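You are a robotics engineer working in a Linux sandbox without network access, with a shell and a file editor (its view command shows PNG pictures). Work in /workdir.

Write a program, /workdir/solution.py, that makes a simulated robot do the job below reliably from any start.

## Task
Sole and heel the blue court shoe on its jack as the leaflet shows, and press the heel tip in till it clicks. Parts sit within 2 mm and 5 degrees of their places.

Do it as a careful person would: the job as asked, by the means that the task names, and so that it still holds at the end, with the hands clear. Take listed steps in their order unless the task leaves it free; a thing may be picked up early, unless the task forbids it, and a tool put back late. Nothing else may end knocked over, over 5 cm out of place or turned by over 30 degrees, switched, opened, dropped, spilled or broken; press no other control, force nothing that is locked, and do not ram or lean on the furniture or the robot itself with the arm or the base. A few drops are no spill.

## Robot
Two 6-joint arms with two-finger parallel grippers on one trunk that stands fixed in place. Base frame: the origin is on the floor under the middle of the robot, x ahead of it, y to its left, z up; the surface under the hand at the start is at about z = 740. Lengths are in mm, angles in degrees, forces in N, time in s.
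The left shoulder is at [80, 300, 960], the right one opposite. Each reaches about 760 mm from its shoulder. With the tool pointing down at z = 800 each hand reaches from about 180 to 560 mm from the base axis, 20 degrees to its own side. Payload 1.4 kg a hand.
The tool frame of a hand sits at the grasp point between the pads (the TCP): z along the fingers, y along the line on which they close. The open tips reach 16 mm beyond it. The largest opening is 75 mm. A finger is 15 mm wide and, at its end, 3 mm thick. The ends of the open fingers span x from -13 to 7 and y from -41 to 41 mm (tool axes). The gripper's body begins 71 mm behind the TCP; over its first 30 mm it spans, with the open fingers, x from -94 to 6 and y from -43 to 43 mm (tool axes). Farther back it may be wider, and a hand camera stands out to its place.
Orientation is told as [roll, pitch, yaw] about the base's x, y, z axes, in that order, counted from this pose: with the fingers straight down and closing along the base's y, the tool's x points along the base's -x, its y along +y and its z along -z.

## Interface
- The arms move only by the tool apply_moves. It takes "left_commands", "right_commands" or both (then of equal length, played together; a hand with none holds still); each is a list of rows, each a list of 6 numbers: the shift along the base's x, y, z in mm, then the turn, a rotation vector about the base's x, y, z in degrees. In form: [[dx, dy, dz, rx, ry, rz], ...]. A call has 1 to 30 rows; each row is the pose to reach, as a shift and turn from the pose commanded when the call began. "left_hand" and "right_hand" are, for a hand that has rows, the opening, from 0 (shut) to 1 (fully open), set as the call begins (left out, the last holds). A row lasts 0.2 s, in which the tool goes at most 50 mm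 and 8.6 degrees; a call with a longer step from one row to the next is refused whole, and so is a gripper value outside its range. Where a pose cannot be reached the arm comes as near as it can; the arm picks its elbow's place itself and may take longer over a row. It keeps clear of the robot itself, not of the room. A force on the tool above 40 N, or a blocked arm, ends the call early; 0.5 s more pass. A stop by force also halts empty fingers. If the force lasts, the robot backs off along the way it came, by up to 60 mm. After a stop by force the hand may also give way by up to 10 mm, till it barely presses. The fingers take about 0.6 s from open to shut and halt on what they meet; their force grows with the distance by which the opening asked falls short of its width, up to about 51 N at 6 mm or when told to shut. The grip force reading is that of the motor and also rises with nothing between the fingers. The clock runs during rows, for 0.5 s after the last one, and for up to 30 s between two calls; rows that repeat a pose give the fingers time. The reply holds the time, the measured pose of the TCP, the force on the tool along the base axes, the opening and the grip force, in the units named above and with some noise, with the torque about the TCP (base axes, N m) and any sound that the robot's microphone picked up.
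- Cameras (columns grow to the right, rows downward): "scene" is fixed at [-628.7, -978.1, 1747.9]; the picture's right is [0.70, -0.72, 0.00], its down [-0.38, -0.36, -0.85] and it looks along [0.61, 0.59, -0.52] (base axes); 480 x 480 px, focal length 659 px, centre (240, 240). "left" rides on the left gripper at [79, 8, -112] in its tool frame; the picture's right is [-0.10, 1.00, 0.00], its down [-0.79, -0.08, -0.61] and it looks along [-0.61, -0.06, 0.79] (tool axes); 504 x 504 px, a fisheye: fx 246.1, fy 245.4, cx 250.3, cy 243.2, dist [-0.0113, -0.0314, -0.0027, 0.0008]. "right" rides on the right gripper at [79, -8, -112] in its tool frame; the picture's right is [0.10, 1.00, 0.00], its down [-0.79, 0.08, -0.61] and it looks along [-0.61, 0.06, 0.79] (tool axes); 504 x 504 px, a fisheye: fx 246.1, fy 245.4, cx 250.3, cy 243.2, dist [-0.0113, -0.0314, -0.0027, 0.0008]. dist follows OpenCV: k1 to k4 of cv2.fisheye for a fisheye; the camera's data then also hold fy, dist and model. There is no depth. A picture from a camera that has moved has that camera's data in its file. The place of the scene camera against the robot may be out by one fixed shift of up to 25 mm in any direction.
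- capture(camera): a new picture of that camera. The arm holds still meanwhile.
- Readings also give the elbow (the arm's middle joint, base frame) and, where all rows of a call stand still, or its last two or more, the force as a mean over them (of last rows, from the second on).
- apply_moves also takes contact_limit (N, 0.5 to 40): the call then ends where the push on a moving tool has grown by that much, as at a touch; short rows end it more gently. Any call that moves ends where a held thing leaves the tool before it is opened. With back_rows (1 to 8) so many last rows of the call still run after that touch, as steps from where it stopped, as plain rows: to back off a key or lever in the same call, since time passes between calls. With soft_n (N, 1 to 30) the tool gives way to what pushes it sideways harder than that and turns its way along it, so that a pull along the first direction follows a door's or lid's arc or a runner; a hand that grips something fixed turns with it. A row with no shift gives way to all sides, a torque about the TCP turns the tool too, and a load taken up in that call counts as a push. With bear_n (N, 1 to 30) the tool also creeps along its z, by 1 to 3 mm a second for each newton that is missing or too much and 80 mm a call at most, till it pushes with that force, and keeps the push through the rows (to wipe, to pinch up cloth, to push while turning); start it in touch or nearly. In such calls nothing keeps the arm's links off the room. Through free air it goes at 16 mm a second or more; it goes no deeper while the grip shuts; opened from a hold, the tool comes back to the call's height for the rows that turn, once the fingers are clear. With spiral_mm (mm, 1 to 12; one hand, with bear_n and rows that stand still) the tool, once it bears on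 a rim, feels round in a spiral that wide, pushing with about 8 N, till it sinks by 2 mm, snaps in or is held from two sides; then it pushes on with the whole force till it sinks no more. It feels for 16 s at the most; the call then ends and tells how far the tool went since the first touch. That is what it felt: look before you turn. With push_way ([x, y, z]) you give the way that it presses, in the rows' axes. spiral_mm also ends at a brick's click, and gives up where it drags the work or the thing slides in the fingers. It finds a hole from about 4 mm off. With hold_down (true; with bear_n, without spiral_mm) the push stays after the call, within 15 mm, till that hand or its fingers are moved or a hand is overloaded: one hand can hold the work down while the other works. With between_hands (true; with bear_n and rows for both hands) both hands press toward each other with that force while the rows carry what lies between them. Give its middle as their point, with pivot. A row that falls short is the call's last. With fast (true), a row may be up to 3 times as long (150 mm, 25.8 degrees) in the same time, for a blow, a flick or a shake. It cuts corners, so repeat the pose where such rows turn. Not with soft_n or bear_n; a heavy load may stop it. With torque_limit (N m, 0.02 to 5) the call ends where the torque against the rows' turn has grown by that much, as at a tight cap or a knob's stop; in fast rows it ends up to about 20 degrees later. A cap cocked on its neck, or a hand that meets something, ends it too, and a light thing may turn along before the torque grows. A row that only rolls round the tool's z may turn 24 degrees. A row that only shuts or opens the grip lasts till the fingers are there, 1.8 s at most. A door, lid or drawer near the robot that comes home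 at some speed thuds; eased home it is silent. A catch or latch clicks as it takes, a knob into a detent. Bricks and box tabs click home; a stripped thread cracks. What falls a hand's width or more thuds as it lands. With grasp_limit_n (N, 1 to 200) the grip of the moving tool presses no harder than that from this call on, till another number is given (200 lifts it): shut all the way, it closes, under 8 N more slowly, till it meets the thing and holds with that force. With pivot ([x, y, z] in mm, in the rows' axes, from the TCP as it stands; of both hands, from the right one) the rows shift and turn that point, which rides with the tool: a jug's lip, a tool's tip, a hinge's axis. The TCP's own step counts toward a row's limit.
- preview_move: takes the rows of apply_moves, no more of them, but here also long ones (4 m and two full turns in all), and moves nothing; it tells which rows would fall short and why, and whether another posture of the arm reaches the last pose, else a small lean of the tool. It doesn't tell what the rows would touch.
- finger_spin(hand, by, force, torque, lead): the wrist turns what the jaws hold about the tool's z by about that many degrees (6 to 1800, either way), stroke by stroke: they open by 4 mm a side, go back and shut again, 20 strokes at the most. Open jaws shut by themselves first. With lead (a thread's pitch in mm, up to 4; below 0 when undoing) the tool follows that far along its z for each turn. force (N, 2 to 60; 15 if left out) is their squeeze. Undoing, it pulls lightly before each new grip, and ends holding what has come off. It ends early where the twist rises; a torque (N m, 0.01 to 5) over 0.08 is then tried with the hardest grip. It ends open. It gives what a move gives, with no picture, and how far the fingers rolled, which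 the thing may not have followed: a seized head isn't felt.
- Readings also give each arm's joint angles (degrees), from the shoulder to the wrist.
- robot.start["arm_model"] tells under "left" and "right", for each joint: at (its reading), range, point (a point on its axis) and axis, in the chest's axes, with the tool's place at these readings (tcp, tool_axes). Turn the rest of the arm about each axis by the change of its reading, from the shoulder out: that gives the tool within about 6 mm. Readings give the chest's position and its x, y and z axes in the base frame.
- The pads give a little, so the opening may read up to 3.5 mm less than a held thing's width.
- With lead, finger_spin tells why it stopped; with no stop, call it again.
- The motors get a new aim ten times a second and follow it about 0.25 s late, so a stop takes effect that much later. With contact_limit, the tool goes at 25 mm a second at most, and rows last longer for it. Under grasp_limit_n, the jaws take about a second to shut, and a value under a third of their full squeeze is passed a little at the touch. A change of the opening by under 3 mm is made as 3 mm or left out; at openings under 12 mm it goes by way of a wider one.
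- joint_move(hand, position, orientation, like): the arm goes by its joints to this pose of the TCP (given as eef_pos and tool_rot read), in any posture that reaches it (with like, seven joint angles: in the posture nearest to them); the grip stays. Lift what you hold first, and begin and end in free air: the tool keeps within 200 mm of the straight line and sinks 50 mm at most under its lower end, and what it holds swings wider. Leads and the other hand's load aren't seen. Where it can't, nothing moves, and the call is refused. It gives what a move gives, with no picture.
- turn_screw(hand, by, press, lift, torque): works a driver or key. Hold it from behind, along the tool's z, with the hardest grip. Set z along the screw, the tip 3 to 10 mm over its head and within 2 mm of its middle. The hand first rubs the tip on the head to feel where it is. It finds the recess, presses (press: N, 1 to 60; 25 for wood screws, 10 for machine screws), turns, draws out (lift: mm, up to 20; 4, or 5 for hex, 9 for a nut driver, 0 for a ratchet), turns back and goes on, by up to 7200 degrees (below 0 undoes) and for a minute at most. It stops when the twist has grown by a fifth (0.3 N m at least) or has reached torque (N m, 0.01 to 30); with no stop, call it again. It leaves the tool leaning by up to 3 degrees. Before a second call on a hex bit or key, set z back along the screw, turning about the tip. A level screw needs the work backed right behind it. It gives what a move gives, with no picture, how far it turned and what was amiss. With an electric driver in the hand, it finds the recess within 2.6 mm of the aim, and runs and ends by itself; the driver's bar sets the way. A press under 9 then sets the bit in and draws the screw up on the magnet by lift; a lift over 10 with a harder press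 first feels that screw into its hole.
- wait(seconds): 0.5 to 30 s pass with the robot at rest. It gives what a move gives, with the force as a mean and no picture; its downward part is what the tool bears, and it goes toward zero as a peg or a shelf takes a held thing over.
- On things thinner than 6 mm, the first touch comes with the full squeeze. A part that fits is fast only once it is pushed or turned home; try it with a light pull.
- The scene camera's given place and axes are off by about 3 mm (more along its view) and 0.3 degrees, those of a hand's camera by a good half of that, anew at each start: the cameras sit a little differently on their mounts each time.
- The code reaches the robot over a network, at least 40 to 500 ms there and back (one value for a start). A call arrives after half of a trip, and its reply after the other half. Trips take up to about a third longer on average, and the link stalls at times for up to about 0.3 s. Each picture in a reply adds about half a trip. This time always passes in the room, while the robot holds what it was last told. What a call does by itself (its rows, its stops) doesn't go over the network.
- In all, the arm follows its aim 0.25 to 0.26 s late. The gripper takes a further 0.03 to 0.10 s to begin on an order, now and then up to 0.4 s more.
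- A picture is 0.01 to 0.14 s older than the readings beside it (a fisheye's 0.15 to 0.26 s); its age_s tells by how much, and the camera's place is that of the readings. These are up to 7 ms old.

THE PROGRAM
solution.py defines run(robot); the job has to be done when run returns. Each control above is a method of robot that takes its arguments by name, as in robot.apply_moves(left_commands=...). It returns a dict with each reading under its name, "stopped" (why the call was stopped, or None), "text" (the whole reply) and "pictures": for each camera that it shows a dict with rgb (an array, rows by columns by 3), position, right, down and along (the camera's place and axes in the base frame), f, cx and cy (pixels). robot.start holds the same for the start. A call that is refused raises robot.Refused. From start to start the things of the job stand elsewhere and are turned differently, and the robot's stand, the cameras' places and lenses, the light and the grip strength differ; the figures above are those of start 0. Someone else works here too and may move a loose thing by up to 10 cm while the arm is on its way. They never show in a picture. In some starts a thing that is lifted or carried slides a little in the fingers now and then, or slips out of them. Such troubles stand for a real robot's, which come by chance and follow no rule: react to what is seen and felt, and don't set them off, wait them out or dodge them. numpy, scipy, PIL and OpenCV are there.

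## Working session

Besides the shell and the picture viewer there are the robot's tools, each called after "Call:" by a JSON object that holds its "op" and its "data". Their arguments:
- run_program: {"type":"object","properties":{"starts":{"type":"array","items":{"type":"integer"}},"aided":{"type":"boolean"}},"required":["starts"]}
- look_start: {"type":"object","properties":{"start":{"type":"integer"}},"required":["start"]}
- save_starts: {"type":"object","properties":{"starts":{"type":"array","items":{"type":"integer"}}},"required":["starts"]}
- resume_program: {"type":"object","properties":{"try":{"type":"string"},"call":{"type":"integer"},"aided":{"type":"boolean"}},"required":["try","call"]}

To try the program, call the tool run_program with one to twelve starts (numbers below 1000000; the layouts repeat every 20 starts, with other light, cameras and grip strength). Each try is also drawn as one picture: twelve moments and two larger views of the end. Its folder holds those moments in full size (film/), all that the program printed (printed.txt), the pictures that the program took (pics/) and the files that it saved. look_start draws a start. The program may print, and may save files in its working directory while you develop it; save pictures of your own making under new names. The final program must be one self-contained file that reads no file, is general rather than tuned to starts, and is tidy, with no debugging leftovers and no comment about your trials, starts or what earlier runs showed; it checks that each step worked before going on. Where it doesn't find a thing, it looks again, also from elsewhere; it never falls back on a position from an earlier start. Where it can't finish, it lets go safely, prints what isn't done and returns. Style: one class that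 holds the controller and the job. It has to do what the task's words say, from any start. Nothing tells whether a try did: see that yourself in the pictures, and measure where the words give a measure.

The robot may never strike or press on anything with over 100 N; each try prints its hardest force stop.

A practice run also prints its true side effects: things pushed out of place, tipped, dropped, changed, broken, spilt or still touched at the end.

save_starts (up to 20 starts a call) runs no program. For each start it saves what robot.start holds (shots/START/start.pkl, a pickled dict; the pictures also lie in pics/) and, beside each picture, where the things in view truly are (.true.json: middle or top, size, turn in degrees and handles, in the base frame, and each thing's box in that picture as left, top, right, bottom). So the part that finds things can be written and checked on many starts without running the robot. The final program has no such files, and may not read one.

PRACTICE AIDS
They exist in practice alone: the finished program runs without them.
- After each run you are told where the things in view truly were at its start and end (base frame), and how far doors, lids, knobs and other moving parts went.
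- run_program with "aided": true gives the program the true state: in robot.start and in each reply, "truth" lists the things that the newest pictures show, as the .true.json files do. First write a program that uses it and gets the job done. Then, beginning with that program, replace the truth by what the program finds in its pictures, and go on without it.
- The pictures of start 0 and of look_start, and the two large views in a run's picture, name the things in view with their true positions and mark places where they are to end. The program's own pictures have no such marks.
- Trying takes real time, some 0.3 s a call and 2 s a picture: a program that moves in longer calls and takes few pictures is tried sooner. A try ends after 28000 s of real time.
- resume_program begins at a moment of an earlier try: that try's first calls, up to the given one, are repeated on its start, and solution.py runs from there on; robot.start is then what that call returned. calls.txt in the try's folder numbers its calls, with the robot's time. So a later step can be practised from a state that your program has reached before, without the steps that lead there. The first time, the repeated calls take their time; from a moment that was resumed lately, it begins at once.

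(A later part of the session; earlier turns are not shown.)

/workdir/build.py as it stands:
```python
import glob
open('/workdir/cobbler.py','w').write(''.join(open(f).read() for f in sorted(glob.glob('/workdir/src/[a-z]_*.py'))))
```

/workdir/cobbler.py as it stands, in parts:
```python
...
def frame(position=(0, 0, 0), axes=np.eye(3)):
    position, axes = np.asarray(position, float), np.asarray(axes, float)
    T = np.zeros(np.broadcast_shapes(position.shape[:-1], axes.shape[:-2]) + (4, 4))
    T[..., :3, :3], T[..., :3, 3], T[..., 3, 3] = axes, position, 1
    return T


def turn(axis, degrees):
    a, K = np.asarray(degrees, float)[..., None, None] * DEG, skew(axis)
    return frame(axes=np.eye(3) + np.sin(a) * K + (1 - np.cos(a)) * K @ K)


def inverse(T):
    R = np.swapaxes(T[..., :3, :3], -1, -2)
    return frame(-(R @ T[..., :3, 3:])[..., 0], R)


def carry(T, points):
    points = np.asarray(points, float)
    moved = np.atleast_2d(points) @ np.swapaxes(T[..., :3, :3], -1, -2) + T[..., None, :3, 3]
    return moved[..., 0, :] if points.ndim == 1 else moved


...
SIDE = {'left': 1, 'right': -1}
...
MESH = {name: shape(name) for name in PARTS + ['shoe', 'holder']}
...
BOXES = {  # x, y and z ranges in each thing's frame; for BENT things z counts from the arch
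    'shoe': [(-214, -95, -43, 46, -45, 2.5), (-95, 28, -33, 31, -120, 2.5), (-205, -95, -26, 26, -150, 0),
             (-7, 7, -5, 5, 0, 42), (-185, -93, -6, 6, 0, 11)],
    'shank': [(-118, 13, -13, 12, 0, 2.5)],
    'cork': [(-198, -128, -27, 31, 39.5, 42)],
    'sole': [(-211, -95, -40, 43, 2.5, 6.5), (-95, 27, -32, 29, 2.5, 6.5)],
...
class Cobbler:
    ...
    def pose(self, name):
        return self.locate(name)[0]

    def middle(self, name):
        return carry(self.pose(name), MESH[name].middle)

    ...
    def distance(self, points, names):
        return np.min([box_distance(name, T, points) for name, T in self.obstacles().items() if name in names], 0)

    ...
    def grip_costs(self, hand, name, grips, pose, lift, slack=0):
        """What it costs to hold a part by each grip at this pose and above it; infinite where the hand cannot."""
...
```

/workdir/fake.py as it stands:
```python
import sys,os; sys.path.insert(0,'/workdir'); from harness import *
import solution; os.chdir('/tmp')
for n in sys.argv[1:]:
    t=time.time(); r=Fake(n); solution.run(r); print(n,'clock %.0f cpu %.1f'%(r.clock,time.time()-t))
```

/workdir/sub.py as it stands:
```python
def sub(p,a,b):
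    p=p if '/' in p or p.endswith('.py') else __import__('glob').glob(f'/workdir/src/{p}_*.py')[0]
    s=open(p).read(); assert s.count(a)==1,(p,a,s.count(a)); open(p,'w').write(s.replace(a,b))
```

```bash
cd /workdir; cat src/e_e_job.py
```

```text
    # ------------------------------------------------------------ picking up and putting down

    def close_on(self, name, hand, grip, width, way, slant):
        """Bring the fingers round a part from this side, guided by the hand's camera, and shut them."""
        def goal(back=0 * Z):
            return frame(back) @ self.pose(name) @ grip

        def miss():
            now, wanted = (carry(T, 13 * Z) for T in (inverse(self.pose(name)) @ self.pose(hand), grip))
            off = now - wanted - Z * (arch(now[0]) - arch(wanted[0])) * (name in BENT)
            return np.abs(off / [2, 2, GRIPS[name][1]]).max()

        self.glide(hand, goal(25 * slant), way)
        self.inspect(name)
        self.set_fingers(hand, width + 11)
        self.glide(hand, goal(10 * way), way)
        self.inspect(name)
        for _ in range(3):
            self.settle(hand, goal, miss, way)
            self.inspect(name)
            if miss() < 1.4:
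                break
        if miss() > 2.2:
            raise RuntimeError('the fingers do not get round the %s' % name)
        self.set_fingers(hand, 0)
        if abs(self.opening[hand] + 1.5 - width) > 5:
            self.set_fingers(hand, width + 11)
            raise RuntimeError('the fingers missed the %s' % name)

    def pick(self, name, hand, grip, width):
        """Take a part from where it lies, or from the other hand, and check that it came along."""
        giver, T = self.holder_of.get(name), self.pose(name) @ grip
        way, slant = [-T[:3, 2]] * 2 if giver else (rise(T), self.slant(name, T))
        self.attempts.append((hand, T))
        self.travel(hand, frame(45 * slant) @ T, 75)
        self.inspect(name)
        if np.linalg.norm(rotation_vector(inverse(T) @ self.pose(name) @ grip)) > 12:
            raise RuntimeError('the %s lies otherwise than it seemed' % name)
        try:
            self.close_on(name, hand, grip, width, way, slant)
        except RuntimeError:
            self.back_off(hand, 45 * slant)
            raise
        self.hand_over(name, hand)
        self.width = self.opening[hand]
        self.loosen(name, [1.5, 1.5, .5], [1.5, 1.5, 3])
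        self.expect(name, inverse(grip), [99, .7, 99], [99, 99, 3], hand)
        if giver:
            self.set_fingers(giver, self.opening[giver] + 12)
            self.back_off(giver, -50 * self.pose(giver)[:3, 2])
        else:
            self.back_off(hand, 35 * slant)
        self.inspect(name)

    def rake(self, name):
        """Draw a part that no hand can get round to a freer spot, with the tips of shut fingers."""
        def goal(shift=0 * Z):
            return frame(shift) @ self.pose(name) @ grip

        def miss():
            return np.abs((self.pose(hand) - goal())[:3, 3] / [2, 2, 1]).max()

        hand, T, stroke = self.choose_rake(name)
        grip, back = inverse(self.pose(name)) @ T, -T[:3, 2]
        self.park(OTHER[hand])
        self.set_fingers(hand, 0)
        self.travel(hand, goal(45 * back))
        for lift in (22, 9):
            self.inspect(name)
            self.glide(hand, goal(lift * back), back)
        self.inspect(name)
        self.settle(hand, goal, miss, back)
        self.slide(hand, goal(stroke + RAKE_GAP * unit(stroke) - 2 * Z), 3)
        self.poses[name] = frame(stroke) @ self.pose(name)
        self.back_off(hand, 45 * back)
        raise RuntimeError('the %s had to be raked clear' % name)

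    def fetch(self, name):
        cost, hand, k = self.choose_pick(name)
        if np.isinf(cost):
            return self.rake(name)
        grip, width = HOLDS[name].poses[k], HOLDS[name].widths[k]
        floor, _ = self.finger_gaps(name, self.pose(name), Record(poses=grip, widths=width))
        self.park(OTHER[hand])
        return self.pick(name, hand, frame(self.pose(name)[2, :3] * max(0, -floor - .3)) @ grip, width)

    def release(self, name):
        hand = self.holder_of[name]
        self.hand_over(name, None)
        self.set_fingers(hand, self.opening[hand] + 11)
        self.loosen(name, [1, 1, 4], 2.5)
        self.back_off(hand, 35 * Z)

    def set_down(self, name, pose):
        hand = self.holder_of[name]
        self.travel(hand, frame(40 * Z) @ pose @ inverse(self.poses[name]))
        for lift in (20, 7):
            self.inspect(name)
            self.glide(hand, frame(lift * Z) @ pose @ inverse(self.poses[name]))
        self.slide(hand, frame(-3 * Z) @ pose @ inverse(self.poses[name]), 3)
        self.release(name)
        self.inspect(name)
        self.rest_level(name)

    def pass_on(self, name):
        """Take the held part a step further: to the shoe, else to a stop, else to the other hand."""
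        hand, grips, targets = self.holder_of[name], HOLDS[name], self.targets(name)
        held = Record(poses=inverse(self.poses[name])[None], widths=np.array([self.width + 1.5]))
        costs = self.onward(hand, name, held, targets, 2)[:, 0]
        self.park(OTHER[hand])
        if np.isfinite(costs.min()):
            target = targets[costs.argmin()]
            self.detours.append(target.base)
            return self.fit(name, target.base, target.seat) if target.base else self.set_down(name, target.pose)
        later = self.onward(OTHER[hand], name, grips, targets).min(0)
        cost, pose, k = self.meeting(name, hand, held.poses[0], held.widths[0], later)
        if np.isinf(cost):
            return self.put_aside(name)
        self.travel(hand, pose @ held.poses[0])
        self.inspect(name)
        return self.pick(name, OTHER[hand], grips.poses[k], grips.widths[k])

    def put_aside(self, name):
        """Lay a held part on a free spot of the board or the bench, whichever way up it is held."""
        hand, draw, n = self.holder_of[name], self.random.uniform, 4000
        T = turn(Z, draw(-90, 90, n)) @ turn(Y, draw(-50, 20, n)) @ DOWN
        points = carry(T @ self.poses[name], MESH[name].points[::9])
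        spots = carry(self.pose('shoe'), np.c_[draw(-170, -20, n), draw(160, 290, n) * SIDE[hand], np.zeros(n)]) * [1, 1, 0]
        T[:, :3, 3] = spots - points.mean(1) * [1, 1, 0] + np.outer(TABLE + 22 - points[..., 2].min(1), Z)
        q = arm_joints(hand, T)
        i = np.flatnonzero(self.room(hand, q) > 4)[:600]
        self.travel(hand, frame(25 * Z) @ T[i[(self.clearance(hand, q[i]) - tilt(T[i] @ self.poses[name]) / 30).argmax()]])
        self.back_off(hand, -Z * self.distance(carry(self.pose(name), MESH[name].points), BOXES).min())
        self.release(name)
        raise RuntimeError('the %s had to be laid aside' % name)

    # ------------------------------------------------------------ fitting

    def offsets(self, name, base='shoe', seat=np.eye(4)):
        """Where a part's guide points lie against their places."""
        points = guide_points(name)
        return carry(inverse(self.pose(base)) @ self.pose(name), points) - carry(seat, points)

    def in_place(self, name):
        off, angle = self.offsets(name), np.linalg.norm(rotation_vector(inverse(self.pose('shoe')) @ self.pose(name)))
        return np.linalg.norm(off[:, :2], axis=1).max() < 1.7 and -2.5 < off[:, 2].max() < 1.9 and angle < 4

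    def overhang(self, name):
        """How far the fingertips stand out under the part that they hold."""
        tips = carry(inverse(self.poses[name]), finger_points(self.width))
        return FACES[name][0] - (tips[:, 2] - arch(tips[:, 0])).min()

    def thread(self, name, lift, goal, offsets):
        """Line a held part up just above the post, pins or hole that it meets at this lift, and lower it on."""
        def miss():
            off = offsets() - hover
            return max(np.linalg.norm(off[:, :2], axis=1).max() / .6, abs(off[:, 2].mean()) / 1.6)

        hand = self.holder_of[name]
        for attempt in range(5):
            hover = carry(turn(Z, 120 * attempt), [.8 * (attempt > 1), 0, lift + 2.5])
            for _ in range(3):
                self.settle(hand, lambda: goal(hover), miss)
                self.inspect(name)
                if miss() < 1.4:
                    break
            if miss() > 4:
                break
            for depth in (8, 15):
                if (name, depth) == ('tip', 15):
                    self.push(hand, (5, 10))
                else:
                    self.slide(hand, goal(hover - depth * Z), 2.5)
                self.loosen(name, .3, 1)
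                self.inspect(name)
                if offsets()[:, 2].max() < max(lift - min(3, lift / 3), self.overhang(name) + 1):
                    return
            self.back_off(hand, 9 * Z)
            self.inspect(name)
        raise RuntimeError('the %s does not go on' % name)

    def fit(self, name, base, seat):
        """Thread the held part on the shoe (or the tip into its holder) and let go of it on its seat."""
        def goal(shift):
            return self.pose(base) @ frame(shift) @ seat @ inverse(self.poses[name])

        def offsets():
            return self.offsets(name, base, seat)

        hand, lifts = self.holder_of[name], GUIDES[name][1]
        self.attempts.append((hand, goal(0 * Z)))
        self.travel(hand, goal((lifts[0] + 25) * Z))
        if self.look(hand, name):
            self.glide(hand, goal((lifts[0] + 14) * Z))
        self.watch(name, base, [goal(0 * Z), goal(max(45, lifts[0] + 25) * Z)])
        self.inspect(name)
        for lift in lifts:
            self.slide(hand, goal((lift + 7) * Z))
            self.inspect(name)
            self.thread(name, lift, goal, offsets)
        if (name, base) == ('tip', 'shoe'):
            self.press(hand)
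        else:
            for depth in (2, 5, 10):
                self.slide(hand, goal(-depth * Z), 4)
                self.inspect(name)
                if offsets()[:, 2].max() < max(2.5, self.overhang(name) + 3.5):
                    break
            if base == 'holder' and offsets()[:, 2].max() > 5:
                raise RuntimeError('the tip does not sit in its holder')
        self.release(name)
        self.expect(name, seat, [1, 1, 2], [2, 2, 5], base)
        self.inspect(name)
        if base == 'shoe' and not self.in_place(name):
            raise RuntimeError('the %s does not seem to sit right' % name)

    def push(self, hand, forces):
        """Push down with each of these forces in turn, or till it clicks; a leaning hand pushes a little forward, too."""
        q = self.q[hand]
        T, points, axes = arm_chain(hand, q)
        reach = carry(T, 13 * Z) - points
        way = -Z + unit(reach[4] * [1, 1, 0]) * np.clip(np.linalg.norm(reach[4, :2]) / 230 - .3, 0, .22)
        give = np.cross(axes, reach) @ way / STIFFNESS
        if arm_gap(arm_balls(hand, q + give * forces[-1], hand_balls(hand)), self.arm(OTHER[hand])) < 25:
            self.park(OTHER[hand])
        for force in forces:
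            if not self.clicked:
                self.send(hand, [q + give * force] * 3)

    def press(self, hand):
        """Press the held tip home and ease off again."""
        self.push(hand, (12, 16, 20, 24, 28, 32))
        self.send(hand, np.linspace(self.aim[hand], self.q[hand], 5)[1:])
        self.loosen('tip', 1, 4)
        if not self.clicked:
            raise RuntimeError('the tip has not clicked')

    # ------------------------------------------------------------ the job

    def retreat(self):
        """Lift any hand that is close to something."""
        for hand in SIDE:
            if self.free_space(*self.arm(hand)) < 15:
                self.back_off(hand, 45 * Z)

    def advance(self, name):
        """Do what a part needs next. Tells whether it needed nothing more."""
        if name in self.holder_of:
            self.pass_on(name)
        elif self.in_place(name) and (self.clicked or name != 'tip'):
            return True
        elif self.clicked:
            raise RuntimeError('the tip has clicked but is not seen in its place')
        else:
            self.fetch(name)
        return False

    def mount(self, name):
        """Get a part to its place, starting afresh after each mishap. Tells whether it is there."""
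        sure, mishaps, self.attempts, self.detours = name in self.homes and name != 'tip', 0, [], []
        while mishaps < 14 and self.reply['clock'] < PATIENCE + GRACE * sure:
            try:
                if not sure:
                    self.retreat()
                    if name in self.holder_of:
                        self.find_in_hand(name)
                    elif not self.find(name):
                        print('The %s is nowhere to be seen.' % name)
                        return False
                sure = True
                if self.advance(name):
                    self.expect(name, np.eye(4), .5, .5, 'shoe')
                    self.done.append(name)
                    return True
            except (RuntimeError, self.robot.Refused) as mishap:
                print('Trying again: %s.' % mishap)
                sure, mishaps = False, mishaps + 1
        return False

    def clear_hands(self):
        """Lay down what is still held and take both hands away from the work."""
        for step in [self.retreat] + [partial(self.put_aside, name) for name in self.holder_of] + [partial(self.park, hand) for hand in SIDE] * 2:
            try:
                step()
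            except (RuntimeError, self.robot.Refused) as mishap:
                print('While clearing away: %s.' % mishap)

    def work(self):
        try:
            self.survey()
            all(self.mount(name) for name in PARTS)
        except (RuntimeError, self.robot.Refused) as mishap:
            print('Stopping: %s.' % mishap)
        self.clear_hands()
        left = [name for name in PARTS if name not in self.done]
        print('Not done: %s.' % ', '.join(left) if left else 'The shoe is soled and heeled, and the tip has clicked home.')


def run(robot):
    Cobbler(robot).work()
```

```bash
cd /workdir; cat sub.py; cat /tmp/g4.py; cat src/d_a_space.py; grep -n "RAKE_GAP\|PATIENCE\|GRACE" src/*.py
```

```text
def sub(p,a,b):
    p=p if '/' in p or p.endswith('.py') else __import__('glob').glob(f'/workdir/src/{p}_*.py')[0]
    s=open(p).read(); assert s.count(a)==1,(p,a,s.count(a)); open(p,'w').write(s.replace(a,b))
import sys; sys.path.insert(0,'/workdir')
from devstate import *
c=restore('024_start138',247); name='tread'
t=time.time(); print(c.choose_pick(name)); print([f(s,0) for s in c.strokes(name)],time.time()-t)
hand,T,stroke=c.choose_rake(name); print(hand,f(T[:3,3]),'z',f(T[:3,2],2),'y',f(T[:3,1],2),stroke,time.time()-t, f(arm_joints(hand,T)/DEG,0))
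for run,n in (('024_start106',111),('024_start106',272),('024_start106',146),('024_start138',108),('024_start138',217),('024_start138',34),('024_start106',373),('024_start106',458)):
    c=restore(run,n); name='cork' if n in(111,108) else c.cur
    _,hand,k=c.choose_pick(name); T=c.pose(name)@HOLDS[name].poses[k]; print(name,hand,f(c.slant(name,T),2))


# ---------------------------------------------------------------- room taken up by the things and the hands

TABLE = 740
SEAT_HEIGHT = 844
BOXES = {  # x, y and z ranges in each thing's frame; for BENT things z counts from the arch
    'shoe': [(-214, -95, -43, 46, -45, 2.5), (-95, 28, -33, 31, -120, 2.5), (-205, -95, -26, 26, -150, 0),
             (-7, 7, -5, 5, 0, 42), (-185, -93, -6, 6, 0, 11)],
    'shank': [(-118, 13, -13, 12, 0, 2.5)],
    'cork': [(-198, -128, -27, 31, 39.5, 42)],
    'sole': [(-211, -95, -40, 43, 2.5, 6.5), (-95, 27, -32, 29, 2.5, 6.5)],
    'tread': [(-203, -130, -28, 32, 46, 49.5)],
    'heel': [(-30, 26, -28, 28, 6.5, 14), (-26, 22, -23, 23, 14, 24), (-22, 18, -19, 19, 24, 38.3)],
    'plate': [(-18, 17, -17.5, 17.5, 38.3, 41.3)],
    'tip': [(-18, 17, -17.5, 17.5, 41.8, 49.6), (-2, 2, -2, 2, 30, 42)],
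    'holder': [(-11, 11, -11, 11, 25.8, 41.8)],
    'board': [(-120, 120, -78, 78, -20, 0), (-95, -41, 22, 58, 0, 10), (35, 89, 22, 58, 0, 10), (-15, 13, -59, -37, 0, 10)],
    'rest': [(-120, 120, -70, 70, -20, 0), (-110, -5, -70, 70, 0, 48)],
    'leaflet': [(0, 150, -235, 235, -50, 315), (12, 150, -700, 700, -50, 315)],
    'trunk': [(-200, 180, -480, 480, 790, 856), (-200, 125, -480, 480, 0, 1020)],
    'bench': [(-900, 900, -900, 900, -99, 0), (-400, 400, 340, 900, 0, 45), (-400, 400, -900, -430, 0, 35),
              (320, 900, -900, 900, 0, 900)],
    'anything': [(-220, 220, -380, 380, -200, 0)]}
BENT = ('shoe', 'shank', 'sole')
FLOORS = ('bench', 'board', 'rest')
REACH = 16.1  # of the fingertips beyond the TCP
CAMERA = {hand: frame([79, 7.65 * s, -112.3], np.array([[-.0975 * s, .9952, 0], [-.7872, -.0771 * s, -.6118],
                                                        [-.6089, -.0597 * s, .791]]).T) for hand, s in SIDE.items()}


def box_distance(name, T, points):
    p = carry(inverse(T), points.reshape(-1, 3))
    if name in BENT:
        p[:, 2] -= arch(p[:, 0])
    nearest = np.full(len(p), np.inf)
    for box in np.reshape(BOXES[name], (-1, 3, 2)):
        d = np.maximum(box[:, 0] - p, p - box[:, 1])
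        nearest = np.minimum(nearest, np.linalg.norm(np.maximum(d, 0), axis=1) + np.minimum(d.max(1), 0))
    return nearest.reshape(points.shape[:-1])


def finger_points(opening, count=3):
    """Points along the edges of both fingers, for one opening or many."""
    rings = np.concatenate([finger_rings(0, side) for side in (1, -1)], 1)
    rings[2, :, 2] = REACH
    edges = np.r_[np.linspace(rings[0], rings[1], count)[:-1], np.linspace(rings[1], rings[2], count)]
    return (edges + np.multiply.outer(opening, np.repeat([Y, -Y], 4, 0) / 2)[..., None, :, :]).reshape(np.shape(opening) + (-1, 3))


def finger_distance(points, opening):
    """About how far points in the tool's frame lie from its fingers."""
    x, y, z = np.moveaxis(points, -1, 0)
    far, thick = (np.interp(z, FINGER[:, 0], FINGER[:, k]) for k in (2, 4))
    return np.max([z - REACH, x - 7, (far - x) * .75, opening / 2 - np.abs(y), np.abs(y) - opening / 2 - thick], 0)


def hand_balls(hand):
    body = [(x, y, -82, 17) for x in (-82, -44, -6) for y in (-31, 0, 31)]
    camera = [(*corner, 1) for corner in carry(CAMERA[hand], list(product((-10, 10), (-10, 10), (-21, -1))))]
    return np.array(body + camera + [(-44, 0, -120, 38), (86, 8.5 * SIDE[hand], -121.5, 11), (20, 0, -121, 9), (50, 0, -121, 9)])


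def arm_balls(hand, q, riding):
    """Balls (centres, radii) that fill the arm at joint angles q, with those that ride on the tool."""
    T, points, axes = arm_chain(hand, q)
    (elbow, wrist, knuckle), (across, _, inward) = np.moveaxis(points, -2, 0)[2:5], np.moveaxis(axes, -2, 0)[2:5]
    hump = elbow + 55 * np.cross(unit(wrist - elbow), across)
    forearm = [hump + t * (wrist - hump) for t in (.05, .3, .55, .8, 1)]
    motor = [knuckle + t * (wrist - knuckle) - 58 * inward for t in (.05, .5)]
    centres = np.concatenate([carry(T, riding[:, :3]), np.stack([elbow, *forearm, knuckle, *motor], -2)], -2)
    return centres, np.r_[riding[:, 3], 50, 48, 42, 42, 44, 45, 40, 42, 42]


def ball_distance(points, centres, radii):
    squares = (points ** 2).sum(-1)[..., None] - 2 * points @ centres.T + (centres ** 2).sum(-1)
    return (np.sqrt(np.maximum(squares, 0)) - radii).min(-1)


def arm_gap(first, second):
    """The distance between two arms, each given by its balls."""
    return (ball_distance(first[0], *second) - first[1]).min(-1)
src/e_a_state.py:24:RAKE_GAP = 6  # between the fingertips and a part that they are about to rake
src/e_a_state.py:28:PATIENCE, GRACE = 2000, 600  # seconds till no mishap is made good any more, and how much longer smooth work goes on
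src/e_d_plan.py:135:            T[:, :3, 3] = [*rim[:, :2].mean(0), rim[:, 2].min()] - RAKE_GAP * way - tips[np.arange(n), tips[..., 2].argmin(1)]
src/e_d_plan.py:137:            path = frame(np.linspace(0, stroke + RAKE_GAP * way, 3))[:, None, None] @ T[:, None] @ frame(np.outer([0, -22, -45], Z))
src/e_e_job.py:74:        self.slide(hand, goal(stroke + RAKE_GAP * unit(stroke) - 2 * Z), 3)
src/e_e_job.py:262:        while mishaps < 14 and self.reply['clock'] < PATIENCE + GRACE * sure:
```

```bash
cd /workdir; cat src/e_a_state.py src/e_b_motion.py
```

```text
# ---------------------------------------------------------------- the controller and the job

ARM_ERRORS = np.array([  # what the readings do not show, as mean and spread; six numbers to a row
    [np.zeros(6), np.array([2, 2, 2, 2, 2, 2]) * DEG],  # the joints' zero points
    [np.array([0, .05, .07, .3, 1, 0]) * DEG, np.array([0, .05, .07, .3, .5, .3]) * DEG],  # their give under load
    [np.array([-.15, 0, 0, 0, 0, 0]) * DEG, np.array([.08, .05, .05, .05, .05, .05]) * DEG],  # their play
    [np.zeros(6), np.array([.07, .05, .06, .1, .12, .12]) * DEG],  # what changes from move to move
    [np.zeros(6), spread(4, .5)],  # the shoulder's place
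    [np.zeros(6), spread(1.5, .2)]])  # the camera's seat
HOMES = {  # where to look first, against the shoe: middle and reach, and whether the thing lies about square
    'sole': ((-95, 140, -62), (80, 70), True), 'shank': ((-65, 210, -64), (80, 70), True),
    'cork': ((-160, -105, -85), (60, 60), True), 'tread': ((-30, -105, -85), (60, 60), True),
    'plate': ((-95, -195, -85), (60, 60), True), 'holder': ((-170, -195, -88), (60, 60), True),
    'heel': ((-80, -200, -84), (170, 130), False), 'tip': ((-80, -200, -92), (170, 130), False)}
SUPPORTS = {  # heights of a part's origin when it lies level on its stand, the board or the bench
    'shank': (760,), 'sole': (757.5,), 'cork': (718.3, 708.6, 700.6), 'tread': (712.1, 702.1, 694.1), 'heel': (741.5, 733.5),
    'plate': (719.7, 709.7, 701.7), 'tip': (722.2,), 'holder': (722.2,)}
STANDS = {  # where the middle of each stand lies from those of the things on it
    'board': {'cork': (68, -40, 0), 'tread': (-62, -39, 0), 'plate': (1, 48, 0), 'holder': (78, 48, 0)},
    'rest': {'sole': (0, 24, 0), 'shank': (-40, -55, 0)}}
BOARD_SPOTS = ((-3, 40, 0), (74, -44, 0))
RAKE_GAP = 6  # between the fingertips and a part that they are about to rake
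FRICTION = np.array([.15, 1, .45, .2, .25, .3]) * DEG  # how far a joint's aim must lead it to start it
DRAG = np.array([.15, .65, .45, .2, .25, .3]) * DEG  # and how far it stops short
STIFFNESS = np.array([80, 80, 80, 10, 10, 10]) * 1000  # N mm for each radian that a joint trails its aim
PATIENCE, GRACE = 2000, 600  # seconds till no mishap is made good any more, and how much longer smooth work goes on


class Cobbler:
    """Keeps a joint estimate of the arms' errors and the things' poses, and does the job with it."""

    def __init__(self, robot):
        self.robot, self.reply = robot, robot.start
        self.random = np.random.default_rng(0)
        self.q = {hand: read_joints(hand, robot.start) for hand in SIDE}
        self.aim = dict(self.q)
        self.lag, self.bias = ({hand: np.zeros(6) for hand in SIDE} for _ in range(2))
        self.trust, self.adrift = dict.fromkeys(SIDE, 0), set(SIDE)
        self.opening = dict.fromkeys(SIDE, 75.)
        self.fixtures = {'bench': frame([450, 0, TABLE]), 'anything': frame([430, 0, 900]), 'trunk': np.eye(4),
                         'leaflet': frame([490, 0, TABLE]) @ turn(Y, 31)}
        self.poses, self.holder_of, self.homes = {}, {}, {}
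        self.views, self.attempts, self.detours, self.done = [], [], [], []
        self.lens, self.width, self.clicked = prepare(robot.start['pictures']['left']), 0, False
        self.slots = {'left': np.arange(36), 'right': np.arange(36, 72)}
        self.slots.update({name: 72 + 6 * i + np.arange(6) for i, name in enumerate(MESH)})
        self.state, spreads = (np.r_[np.tile(ARM_ERRORS[:, k].ravel(), 2), np.zeros(6 * len(MESH))] for k in (0, 1))
        self.doubt = np.diag(spreads ** 2)

    # ------------------------------------------------------------ the estimate

    def errors(self, hand, q):
        """How far the joints lie from these readings, the loads on them and the shoulder's true pose."""
        zero, give, play, wobble, stand, _ = self.state[self.slots[hand]].reshape(6, 6)
        load, shoulder = gravity_torques(*arm_chain(hand, q)), frame([60, 300 * SIDE[hand], 960])
        return zero + give * load + play * self.lag[hand] + wobble, load, shoulder @ screw(stand) @ inverse(shoulder)

    def tool(self, hand):
        """The true tool pose, and how its twist in the base frame depends on the state."""
        error, load, base = self.errors(hand, self.q[hand])
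        T, points, axes = arm_chain(hand, self.q[hand] + error)
        joints, slope = joint_twists(points, axes), np.zeros((6, len(self.state)))
        slope[:, self.slots[hand][:30]] = np.c_[joints, joints * load, joints * self.lag[hand], joints, adjoint(frame(points[0]))]
        return base @ T, slope

    def eye(self, hand):
        T, slope = self.tool(hand)
        seat = self.slots[hand][30:]
        T = T @ CAMERA[hand] @ screw(self.state[seat])
        slope[:, seat] = adjoint(T)
        return T, slope

    def locate(self, name):
        if name in SIDE:
            return self.tool(name)
        T, slope = self.tool(self.holder_of[name]) if name in self.holder_of else (np.eye(4), np.zeros((6, len(self.state))))
        T = T @ self.poses[name]
        slope[:, self.slots[name]] = adjoint(T)
        return T, slope

    def pose(self, name):
        return self.locate(name)[0]

    def middle(self, name):
        return carry(self.pose(name), MESH[name].middle)

    def relation(self, origin, name):
        """A thing's pose in a frame (given with its slope), and the slope of its own twist."""
        T, slope = self.locate(name)
        return inverse(origin[0]) @ T, adjoint(inverse(T)) @ (slope - origin[1])

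    def absorb(self, relation, pose, curvature, pull=np.zeros(6)):
        """Kalman update with a measurement of a relative pose."""
        total = np.zeros(len(self.state))
        for _ in range(3):
            T, slope = relation()
            gain = self.doubt @ slope.T @ np.linalg.inv(np.eye(6) + curvature @ slope @ self.doubt @ slope.T)
            step = gain @ (pull + curvature @ (twist_of(inverse(T) @ pose) + slope @ total)) - total
            total += step
            self.state[:72] += step[:72]
            for name in self.poses:
                self.poses[name] = self.poses[name] @ screw(step[self.slots[name]])
        self.doubt -= gain @ curvature @ slope @ self.doubt
        self.doubt = (self.doubt + self.doubt.T) / 2

    def loosen(self, name, shift, degrees):
        """Allow for a thing having moved by about so much along and about its own axes."""
        self.doubt[np.ix_(self.slots[name], self.slots[name])] += doubt_about(name, np.eye(4), shift, degrees)

    def put(self, name, pose, doubt):
        i = self.slots[name]
        self.poses[name] = pose
        self.holder_of.pop(name, None)
        self.doubt[i] = self.doubt[:, i] = 0
        self.doubt[np.ix_(i, i)] = doubt

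    def hand_over(self, name, hand):
        """From now on the thing rides with this hand, or (None) with the bench."""
        origin = self.tool(hand) if hand else (np.eye(4), 0)
        self.poses[name], slope = self.relation(origin, name)
        self.holder_of.pop(name, None)
        if hand:
            self.holder_of[name] = hand
        change = np.eye(len(self.state))
        change[self.slots[name]] = slope
        self.doubt = change @ self.doubt @ change.T

    def expect(self, name, pose, shift, degrees, origin=None):
        """Take in that a thing lies about so, in the base frame or in that of another thing."""
        self.absorb(lambda: self.relation(self.locate(origin) if origin else (np.eye(4), 0), name), pose,
                    np.linalg.inv(doubt_about(name, pose, shift, degrees)))

    def note(self, reply):
        """Take in the readings after a move."""
        self.reply = reply
        self.clicked |= 'tip' in self.holder_of and any(sound in str(reply.get('heard')) for sound in ('snap', 'click'))
        for hand in SIDE:
            q, wobble = read_joints(hand, reply), self.slots[hand][18:24]
            way = np.abs(q - self.q[hand]).max()
            kept = np.exp(-way / .3) * (.8 if way > .06 * DEG else 1)
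            self.q[hand], self.opening[hand] = q, reply[hand + '_opening']
            self.lag[hand] = np.tanh(2 * (self.aim[hand] - q) / FRICTION)
            self.state[wobble] *= kept
            self.doubt[wobble] *= kept
            self.doubt[:, wobble] *= kept
            self.doubt[wobble, wobble] += (1 - kept ** 2) * ARM_ERRORS[3, 1] ** 2
        for name in self.holder_of:
            self.loosen(name, .08, .15)

    # ------------------------------------------------------------ seeing

    def stage(self, view, hand, tool=None):
        """Tell a view where its camera is (or would be, at that tool pose) and what may stand in its way."""
        tools = {h: tool if h == hand and tool is not None else self.pose(h) for h in SIDE}
        view.pose = tools[hand] @ CAMERA[hand] @ screw(self.state[self.slots[hand][30:]])
        to_eye = inverse(view.pose)
        view.solids = {name: carry(to_eye @ self.pose(name), MESH[name].triangles) for name in self.poses}
        view.solids.update({h: carry(to_eye @ tools[h], finger_mesh(self.opening[h]).triangles) for h in SIDE})
        if 'shoe' in self.poses:
            corners = carry(to_eye @ self.fixtures['leaflet'], [(0, -215, 0), (0, 215, 0), (0, 215, 310), (0, -215, 310)])
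            view.solids['leaflet'] = corners[[(0, 1, 2), (0, 2, 3)], :]
        centres, radii = arm_balls(OTHER[hand], self.true_joints(OTHER[hand]), hand_balls(OTHER[hand]))
        view.balls = np.c_[carry(to_eye, centres), radii]

    def observe(self, view, hand, name, loose=False):
        """Fit a thing where it is expected in a new picture, or near there if it is loose. A poor fit is not used."""
        T, slope = self.relation(self.eye(hand), name)
        pose, floor = view.pose @ T, doubt_about(name, np.eye(4), .12, 25 / size_of(name))
        depth = carry(T, MESH[name].middle) @ T[:3, :3] * .5 / size_of(name)
        floor[:3, :3] += np.outer(depth, depth)
        doubt = slope @ self.doubt @ slope.T + floor
        fit = search(view, name, pose, doubt, self.random, 2)
        gain, per_degree, per_mm = (.26, 0, 0) if self.holder_of.get(name) == OTHER[hand] else (.09, .012, .022)
        for shift, degrees in ((1, 2), (3, 7)):
            if loose and fit.points > 12 and fit.quality + gain < .97:
                again = search(view, name, pose, doubt + doubt_about(name, np.eye(4), shift, degrees), self.random, 2)
                jump = inverse(pose) @ again.pose
                nearer = (carry(jump, MESH[name].middle) - MESH[name].middle) @ unit(depth)
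                better = fit.quality + gain + min(.25, per_degree * np.linalg.norm(rotation_vector(jump)) + per_mm * abs(nearer))
                if again.quality > max(.55, better) and again.points > .7 * fit.points:
                    fit = again
                    self.loosen(name, shift, degrees)
        fit.good = fit.points > 12 and fit.quality > .5
        if fit.good:
            self.trust_fit(view, hand, name, fit, floor)
        return fit

    def trust_fit(self, view, hand, name, fit, floor):
        soften = np.linalg.inv(np.eye(6) + fit.curvature @ floor)
        self.absorb(lambda: self.relation(self.eye(hand), name), inverse(view.pose) @ fit.pose, soften @ fit.curvature, soften @ fit.pull)
        self.stage(view, hand)

    def observe_fingers(self, view, hand):
        """Learn how the camera sits from where it shows its own fingers."""
        self.stage(view, hand)
        T, slope = self.relation(self.eye(hand), hand)
        fit = refine([view], hand, finger_mesh(self.opening[hand]), view.pose @ T, slope @ self.doubt @ slope.T, (4, 3, 2, 1.5, 1))
        if fit.quality > .5:
            self.trust_fit(view, hand, hand, fit, np.diag(spread(.25, .2) ** 2))

    def judge(self, views, name, pose):
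        """Fit a guess to the pictures. It is marked down if it sinks into something or sits in an unlikely way."""
        fit = weigh(views, name, pose)
        points = carry(fit.pose, MESH[name].points)
        body = np.r_[[carry(fit.pose, core_of(name))], points[MESH[name].kind != PLAIN]]
        gaps = {other: box_distance(other, self.pose(other), body) for other in self.poses if other != name}
        sunk = -min([points[:, 2].min() - TABLE] + [gap.min() + 2 for gap in gaps.values()])
        fit.score -= .02 * max(0, sunk - 3) + .3 * any(gap[0] < -.9 for other, gap in gaps.items() if other in PARTS)
        if name in self.holder_of:
            fit.score -= .06 * (np.linalg.norm(rotation_vector(inverse(self.pose(name)) @ fit.pose)) > 60)
        elif name != 'shoe':
            perched = points[:, 2].min() > SEAT_HEIGHT - 20 and np.linalg.norm(self.pose('shoe')[:3, 3] - fit.pose[:3, 3]) > 15
            fit.score -= .08 * perched + .04 * (np.linalg.norm(stance_turns(name, fit.pose), axis=1).min() > 10 * DEG)
        fit.rank = (fit.score - .35) * fit.points ** .4
        return fit

    def identify(self, name, spots, square=False, hints=()):
        """The best fit of a thing near one of these spots, each given with the pictures that show it best."""
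        guesses = [(score - .02 * k - .04 * j, pose, views[:4]) for j, (spot, views) in enumerate(spots) for k, (score, pose) in
                   enumerate(anneal(views[:3], name, spot, trial_turns(name, square, self.random), self.random)[:6])]
        guesses = sorted(guesses, key=lambda guess: -guess[0])[:4 if square else 10]
        fits = [self.judge(views, name, pose) for _, pose, views in guesses] + [self.judge(spots[0][1], name, T) for T in hints]
        for kind, count in (('laid', 3), ('shaken', 1)) if square else (('laid', 10), ('shaken', 4), ('turned', 1), ('shaken', 1)):
            fits.sort(key=lambda fit: -fit.rank)
            for k, fit in enumerate(fits[:count]):
                tried = [self.judge(fit.views, name, T) for T in variants(name, fit.pose, kind, self.random)]
                fits[k] = max([fit] + tried, key=lambda fit: fit.rank)
        return max(fits, key=lambda fit: fit.rank, default=None)

    def detect(self, views, name, middle, reach, square=False, blanks=()):
        """The best fit of a thing anywhere round this middle, on the bench or on the shoe, but not at the blanks."""
        for view, other in product(views, set(self.poses) - set(self.holder_of)):
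            view.solids[other] = carry(inverse(view.pose) @ self.poses[other], MESH[other].triangles)
        x, y = (np.arange(-r, r + 1, 3.) for r in reach)
        grid = middle + np.stack(np.broadcast_arrays(x[:, None], y, 0), -1)
        if 'shoe' in self.poses:
            along, across, _ = carry(inverse(self.pose('shoe')), grid.reshape(-1, 3)).T.reshape(3, len(x), -1)
            over = (np.abs(across) < 42) & (np.abs(along + 92) < 122)
            grid[over, 2] = SEAT_HEIGHT + 16 + arch(along[over])
        free = grid[..., 0] > 0
        for other in set(self.poses) - {name, 'shoe', *self.done}:
            free &= box_distance(other, self.pose(other), grid) > 5
        spots = [spot for spot in blobs(views, name, grid, free) if all(np.linalg.norm(spot[0] - blank) > 25 for blank in blanks)]
        return self.identify(name, spots[:4], square)

    def true_joints(self, hand):
        return arm_joints(hand, self.pose(hand))

    # ------------------------------------------------------------ keeping clear

    def obstacles(self):
        return {**self.fixtures, **{name: T for name, T in self.poses.items() if name not in self.holder_of}}

    def distance(self, points, names):
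        return np.min([box_distance(name, T, points) for name, T in self.obstacles().items() if name in names], 0)

    def riding(self, hand):
        """Balls that ride on the tool: gripper, camera, fingers and what is held."""
        held = [carry(self.poses[name], MESH[name].points[::12]) for name, holder in self.holder_of.items() if holder == hand]
        points = np.vstack([finger_points(self.opening[hand])] + held)
        return np.vstack([hand_balls(hand), np.c_[points, np.zeros(len(points))]])

    def arm(self, hand, T=None):
        """The balls that fill an arm as it stands, or as it would stand at a tool pose."""
        return arm_balls(hand, arm_joints(hand, self.pose(hand) if T is None else T), self.riding(hand))

    def free_space(self, centres, radii):
        """The least distance between an arm's balls and the things."""
        return (self.distance(centres, BOXES) - radii).min(-1)

    def clearance(self, hand, q):
        """The least distance between the arm and anything else, for each row of true joint angles."""
        balls = arm_balls(hand, q, self.riding(hand))
        return np.minimum(self.free_space(*balls), arm_gap(balls, self.arm(OTHER[hand])) - 8)

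    def room(self, hand, q):
        """Degrees left to the nearest joint limit, for true joint angles."""
        return np.minimum(joint_room(q) + 1, joint_room(q + self.q[hand] - self.true_joints(hand)))

    def route(self, hand, goal):
        """Corners of a path in true joint angles that keeps clear of everything, or None."""
        ends = np.array([self.true_joints(hand), goal])
        tight = self.clearance(hand, ends) - 3

        def free(a, b):
            path = np.linspace(a, b, 22)
            need = (tight + 35 * np.linalg.norm(path[..., None, :] - ends, axis=-1)).min(-1)
            return (self.clearance(hand, path) > np.minimum(need, 22)).all(0)

        def length(*corners):
            return sum(np.linalg.norm(b - a, axis=-1) for a, b in zip(corners, corners[1:]))

        if free(*ends):
            return [goal]
        lifted = arm_joints(hand, frame(np.outer([40, 80, 130], Z))[:, None] @ arm_chain(hand, ends)[0]).reshape(-1, 6)
        for scatter in (.15, .3, .45, .6):
            via = ends[0] + (goal - ends[0]) * self.random.uniform(0, 1, (300, 1))
            via = np.r_[lifted, via + scatter * (self.random.normal(size=(300, 6)) * [.6, 1, 1, 1, 1, 1] - [0, 1, 0, 0, 0, 0])]
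            via = via[(self.room(hand, via) > 2) & (self.clearance(hand, via) > 25)]
            via = via[np.argsort(length(ends[0], via, goal))[:45]]
            if len(via):
                first, last = (free(end + 0 * via, via) for end in ends)
                if (first & last).any():
                    return [via[first & last][0], goal]
                for a, b in sorted(product(via[first], via[last]), key=lambda ab: length(ends[0], *ab, goal))[:40]:
                    if free(a, b):
                        return [a, b, goal]
        return None

    # ------------------------------------------------------------ moving

    def readings_for(self, hand, T):
        """The joint readings at which the tool truly has this pose."""
        error, _, base = self.errors(hand, arm_joints(hand, T))
        return arm_joints(hand, inverse(base) @ T) - error

    def send(self, hand, aims, opening=None):
        """Command the arm through these joint angles, with more rows where a step is too long. Tells whether all ran."""
        corners, aims = [self.aim[hand]] + list(np.clip(aims, JOINT_LOW - JOINT_SPARE, JOINT_HIGH + JOINT_SPARE)), []
        for a, b in zip(corners, corners[1:]):
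            T = arm_chain(hand, np.linspace(a, b, 9))[0]
            steps = max(np.linalg.norm(np.diff(T[:, :3, 3], axis=0), axis=1).max() / 40,
                        np.linalg.norm(rotation_vector(T[1:] @ inverse(T[:-1])), axis=1).max() / 7.5)
            aims += list(np.linspace(a, b, int(8 * steps) + 2)[1:])
        fingers = {} if opening is None else {hand + '_hand': float(np.clip(opening / 75, 0, 1))}
        for i in range(0, len(aims), 30):
            before, T = arm_chain(hand, self.aim[hand])[0], arm_chain(hand, np.array(aims[i:i + 30]))[0]
            rows = np.c_[T[:, :3, 3] - before[:3, 3], rotation_vector(T @ inverse(before))].tolist()
            reply = self.robot.apply_moves(**{hand + '_commands': rows}, **fingers)
            self.aim[hand] = aims[i:i + 30][-1]
            self.note(reply)
            halted = reply['stopped'] or 'out of reach' in reply['text']
            if halted:
                self.aim[hand], self.trust[hand] = self.q[hand], 0
                self.adrift.add(hand)
                break
        self.check_grip()
        return not halted

    def anchor(self, hand):
        """After a stop the commanded pose is not known exactly; make it the one that is read."""
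        position, orientation, like = (self.reply[hand + key] for key in ('_eef_pos', '_tool_rot', '_joint angles'))
        with suppress(self.robot.Refused):
            reply = self.robot.joint_move(hand=hand, position=position, orientation=orientation, like=like)
            self.aim[hand] = self.q[hand]
            self.adrift.discard(hand)
            self.note(reply)

    def check_grip(self):
        for name, hand in list(self.holder_of.items()):
            if self.opening[hand] < self.width - 7:
                self.hand_over(name, None)
                raise RuntimeError('the %s has left the fingers' % name)

    def set_fingers(self, hand, opening):
        self.send(hand, [self.aim[hand]] * 2, opening)

    def try_travel(self, hand, goal, opening=None):
        """Go to a tool pose by a free way. Tells whether there was one."""
        if hand in self.adrift:
            self.anchor(hand)
        corners = self.route(hand, arm_joints(hand, goal))
        if corners is None:
            return False
        self.bias[hand], self.trust[hand] = np.zeros(6), 0
        ran = self.send(hand, np.repeat([self.readings_for(hand, arm_chain(hand, q)[0]) for q in corners], 2, 0), opening)
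        if not ran or np.linalg.norm(self.pose(hand)[:3, 3] - goal[:3, 3]) > 28:
            self.adrift.add(hand)
            raise RuntimeError('the %s arm was stopped on its way (%s)' % (hand, self.reply['stopped'] or 'it fell short'))
        return True

    def travel(self, hand, goal, opening=None):
        if not self.try_travel(hand, goal, opening):
            raise RuntimeError('the %s hand finds no free way' % hand)

    def park(self, hand):
        goal = frame([330, 400 * SIDE[hand], 970]) @ turn(Y, -20) @ DOWN
        if np.linalg.norm(self.pose(hand)[:3, 3] - goal[:3, 3]) > 30:
            self.try_travel(hand, goal, None if hand in self.holder_of.values() else 75)

    def slide(self, hand, goal, step=6):
        """Go straight to a nearby pose, with each joint's aim ahead of it by what its friction takes."""
        start = self.pose(hand)
        twist = twist_of(inverse(start) @ goal)
        shares = np.linspace(0, 1, int(np.linalg.norm(twist[:3]) / step) + 2)[1:-1]
        path = [self.readings_for(hand, T) for T in [start @ screw(twist * share) for share in shares] + [goal]]
        lead = DRAG * np.clip((path[-1] - self.q[hand]) / (.15 * DEG), -1, 1) + self.bias[hand] * (goal[2, 3] < start[2, 3])
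        self.send(hand, [q + lead for q in path + path[-1:]])

    def back_off(self, hand, way):
        self.slide(hand, frame(way) @ self.pose(hand), 8)

    def glide(self, hand, goal, way=Z):
        """Hop back and come in on a pose so that every joint arrives moving, and learn by how much it misses."""
        q, top = (self.readings_for(hand, frame(way * lift) @ goal) for lift in (0, 8))
        side = np.where(np.abs(top - q) > .25 * DEG, np.sign(top - q), -1)
        top = q + side * np.maximum(np.abs(top - q), .25 * DEG)
        aims = [top + side * FRICTION * 1.2] * 2 + [q + (top - q) * share - side * DRAG for share in (.8, .6, .4, .2, 0, 0, 0)]
        if not self.send(hand, np.array(aims) + self.bias[hand]):
            raise RuntimeError('the %s hand does not get there' % hand)
        self.trust[hand] += 1
        self.bias[hand] = np.clip(self.bias[hand] + (q - self.q[hand]) / min(self.trust[hand] + .5, 3.5), -2 * DEG, 2 * DEG)

    def settle(self, hand, goal, miss, way=Z):
        """Glide to the pose that goal() gives till miss() is under 1, asking a little less each time."""
        for k in range(10):
            self.glide(hand, goal(), way)
            if miss() < 1 + .06 * k:
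                break

    # ------------------------------------------------------------ looking

    def look(self, hand, loose=None):
        """Take a picture and update all that is near. Tells whether the loose thing, which may have moved, was seen."""
        view, seen = prepare(self.robot.capture(camera=hand)['pictures'][hand]), False
        self.stage(view, hand)
        for name in sorted(self.poses, key=lambda name: (name == loose, name != 'shoe', -len(MESH[name].points))):
            if name == loose or np.linalg.norm(self.middle(name) - view.pose[:3, 3]) < 320:
                self.loosen(name, .03, .02)
                seen = self.observe(view, hand, name, name == loose).good and name == loose
        self.views = self.views[-5:] + [view]
        return seen

    def inspect(self, name):
        """Look at a part with the cameras that are near it; one of them has to see it."""
        near = [hand for hand in SIDE if np.linalg.norm(self.pose(hand)[:3, 3] - self.middle(name)) < 230]
        if not any([self.look(hand, name) for hand in near]):
            raise RuntimeError('the %s is not seen where it was' % name)
        if name == 'tip' and not self.clicked:
            self.check_pin(self.views[-len(near):])

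    def check_pin(self, views):
        """The tip looks much the same from both sides; turn its estimate over if the pin plainly shows on the other."""
        over = frame(core_of('tip')) @ turn(X, 180) @ frame(-core_of('tip'))
        here, there = (np.nan_to_num([pin_ridge(view, self.pose('tip') @ T) for view in views]).max() for T in (np.eye(4), over))
        if there > .45 and here < .15:
            self.poses['tip'] = self.poses['tip'] @ over
            raise RuntimeError('the tip is the other way up')

    def viewpoints(self, hand, target, way, distance, count=1):
        """Tool poses from which the hand's camera sees the target along about this way, the best first."""
        n, draw = 10000, self.random.uniform
        T = turn(Z, draw(-120, 120, n)) @ turn(Y, draw(-70, 35, n)) @ turn(X, draw(-35, 35, n)) @ DOWN
        up, aside, far = draw(-.05, .6, n), draw(-.4, .4, n), distance * draw(.8, 1.9, n)
        ray = (T[:, :3, :3] @ unit(np.c_[-np.tan(up), aside, np.ones(n)])[..., None])[..., 0]
        T[:, :3, 3] = target - ray * far[:, None] - carry(T, CAMERA[hand][:3, 3])
        q = arm_joints(hand, T)
        cost = ((np.arccos(np.clip(ray @ unit(np.asarray(way, float)), -1, 1)) / (14 * DEG)) ** 2 + (5 * np.log(far / distance)) ** 2
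                + ((up - .22) / .3) ** 2 + (aside / .3) ** 2 + np.abs(q - self.q[hand]).sum(1) * .5)
        order, good = np.argsort(cost), []
        order = order[self.room(hand, q[order]) > 3]
        for batch in np.array_split(order, len(order) // 150 + 1):
            sight = target - ray[batch, None] * np.linspace(40, far[batch] - 20, 8).T[..., None]
            free = (ball_distance(sight, *self.arm(OTHER[hand])) > 5) & (self.distance(sight, ('shoe', 'leaflet')) > 2)
            good += list(T[batch[free.all(1) & (self.clearance(hand, q[batch]) > 24)]]) if len(batch) else []
            if len(good) >= count:
                break
        return good[:count]

    def view(self, hand, target, way, distance):
        """Look at a point from about this way. Tells whether the hand could get there."""
        reached = any(self.try_travel(hand, T, 75) for T in self.viewpoints(hand, np.asarray(target, float), way, distance, 3))
        if reached:
            self.look(hand)
        return reached

    def information(self, hand, T, name):
        """What a picture from this tool pose would tell about a thing's twist."""
        self.stage(self.lens, hand, T)
        edge = outline(self.lens, name, MESH[name], self.pose(name))
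        A = (edge.normals[:, None] @ edge.slope)[:, 0]
        return A.T @ (A * edge.weight[:, None])

    def watch(self, name, base, sweep):
        """Bring the free hand's camera to where it best sees a held part meet its base, clear of the other's sweep."""
        holder = self.holder_of[name]
        hand, things = OTHER[holder], (name, base)
        known = [self.information(holder, self.pose(holder), thing) + np.linalg.inv(doubt_about(thing, np.eye(4), 1, 1))
                 for thing in things]
        poses = [T for ahead, down in ((0, .4), (.5, .5), (0, 1), (.7, 1.2), (-.4, .7), (1, .3))
                 for T in self.viewpoints(hand, self.middle(name), [ahead, -SIDE[hand], -down], 130 + size_of(name) / 4, 2)
                 if all(arm_gap(self.arm(hand, T), self.arm(holder, pose)) > 28 for pose in sweep)]
        slopes = np.vstack([np.c_[np.eye(3), -skew(p)] for p in guide_points(name)])
        poses.sort(key=lambda T: sum(np.trace(slopes @ np.linalg.solve(before + self.information(hand, T, thing), slopes.T))
                                     for before, thing in zip(known, things)))
        return any(self.try_travel(hand, T, 75) for T in poses[:4])
```

```bash
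cd /workdir; python3 - <<'E'
from sub import sub
sub('e_d',"""        points, middle = carry(pose, MESH[name].points[::5]), self.middle(name)
        for length, angle in product((20, 35, 55), range(0, 360, 30)):
            stroke = carry(turn(Z, angle), length * X)
            gaps = self.distance(points + np.linspace(0, stroke, 5)[:, None], set(BOXES) - {name}).min(1)
            along, across, height = carry(inverse(self.pose('shoe')), middle + stroke)
            if gaps.min() > min(gaps[0], 0) - 1.5 and along > -200 and height < -20:
                cost = min((grips.costs + self.grip_costs(hand, name, grips, frame(stroke) @ pose, 45)).min() for hand in SIDE)
                rated.append((min(cost, 100) + (length - abs(across)) / 5 + length / 10, stroke))
""","""        points, middle, to_shoe = carry(pose, MESH[name].points[::5]), self.middle(name), inverse(self.pose('shoe'))
        for length, angle in product((20, 35, 55), range(0, 360, 30)):
            stroke = carry(turn(Z, angle), length * X)
            gaps = self.distance(points + np.linspace(0, stroke, 5)[:, None], set(BOXES) - {name}).min(1)
            (_, before, height), (_, after, _) = carry(to_shoe, [middle, middle + stroke])
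            if gaps.min() > min(gaps[0], 0) - 1.5 and carry(to_shoe, points + stroke)[:, 0].min() > -225 and height < -20:
                cost = min((grips.costs + self.grip_costs(hand, name, grips, frame(stroke) @ pose, 45)).min() for hand in SIDE)
                if np.isfinite(cost) or abs(after) > abs(before) + 10:
                    rated.append((min(cost, 100) + (length - abs(after)) / 5 + length / 10, stroke))
""")
E
python3 build.py; timeout 500 python3 /tmp/g4.py; cp cobbler.py solution.py; timeout 300 python3 fake.py 3
```

```text
(np.float64(inf), 'left', np.int64(0))
['[-10 -17 0]', '[-0 -20 0]', '[10 -17 0]', '[-17 -10 0]', '[-0 -35 0]', '[-18 -30 0]', '[17 -10 0]', '[-28 -48 0]', '[-0 -55 0]', '[18 -30 0]', '[-30 -18 0]', '[30 -18 0]', '[28 -48 0]', '[-48 -28 0]', '[48 -28 0]'] 1.2056057453155518
right [592.5 -84.6 774.5] z [0.27 0.33 -0.90] y [0.25 0.88 0.40] [-10.   -17.32   0.  ] 3.3597538471221924 [15 73 39 47 -15 36]
cork left [0.00 -0.60 1.00]
heel left [-0.00 -0.60 1.00]
sole left [0.00 0.13 1.00]
cork right [0.00 -0.45 1.00]
tread right [-0.00 -0.15 1.00]
shank left [0.00 -0.02 1.00]
plate left [0.00 -0.02 1.00]
tip left [-0.01 -0.00 1.00]
Stopping: the shoe is not to be seen.
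Not done: shank, cork, sole, tread, heel, plate, tip.
3 clock 61 cpu 26.6
```

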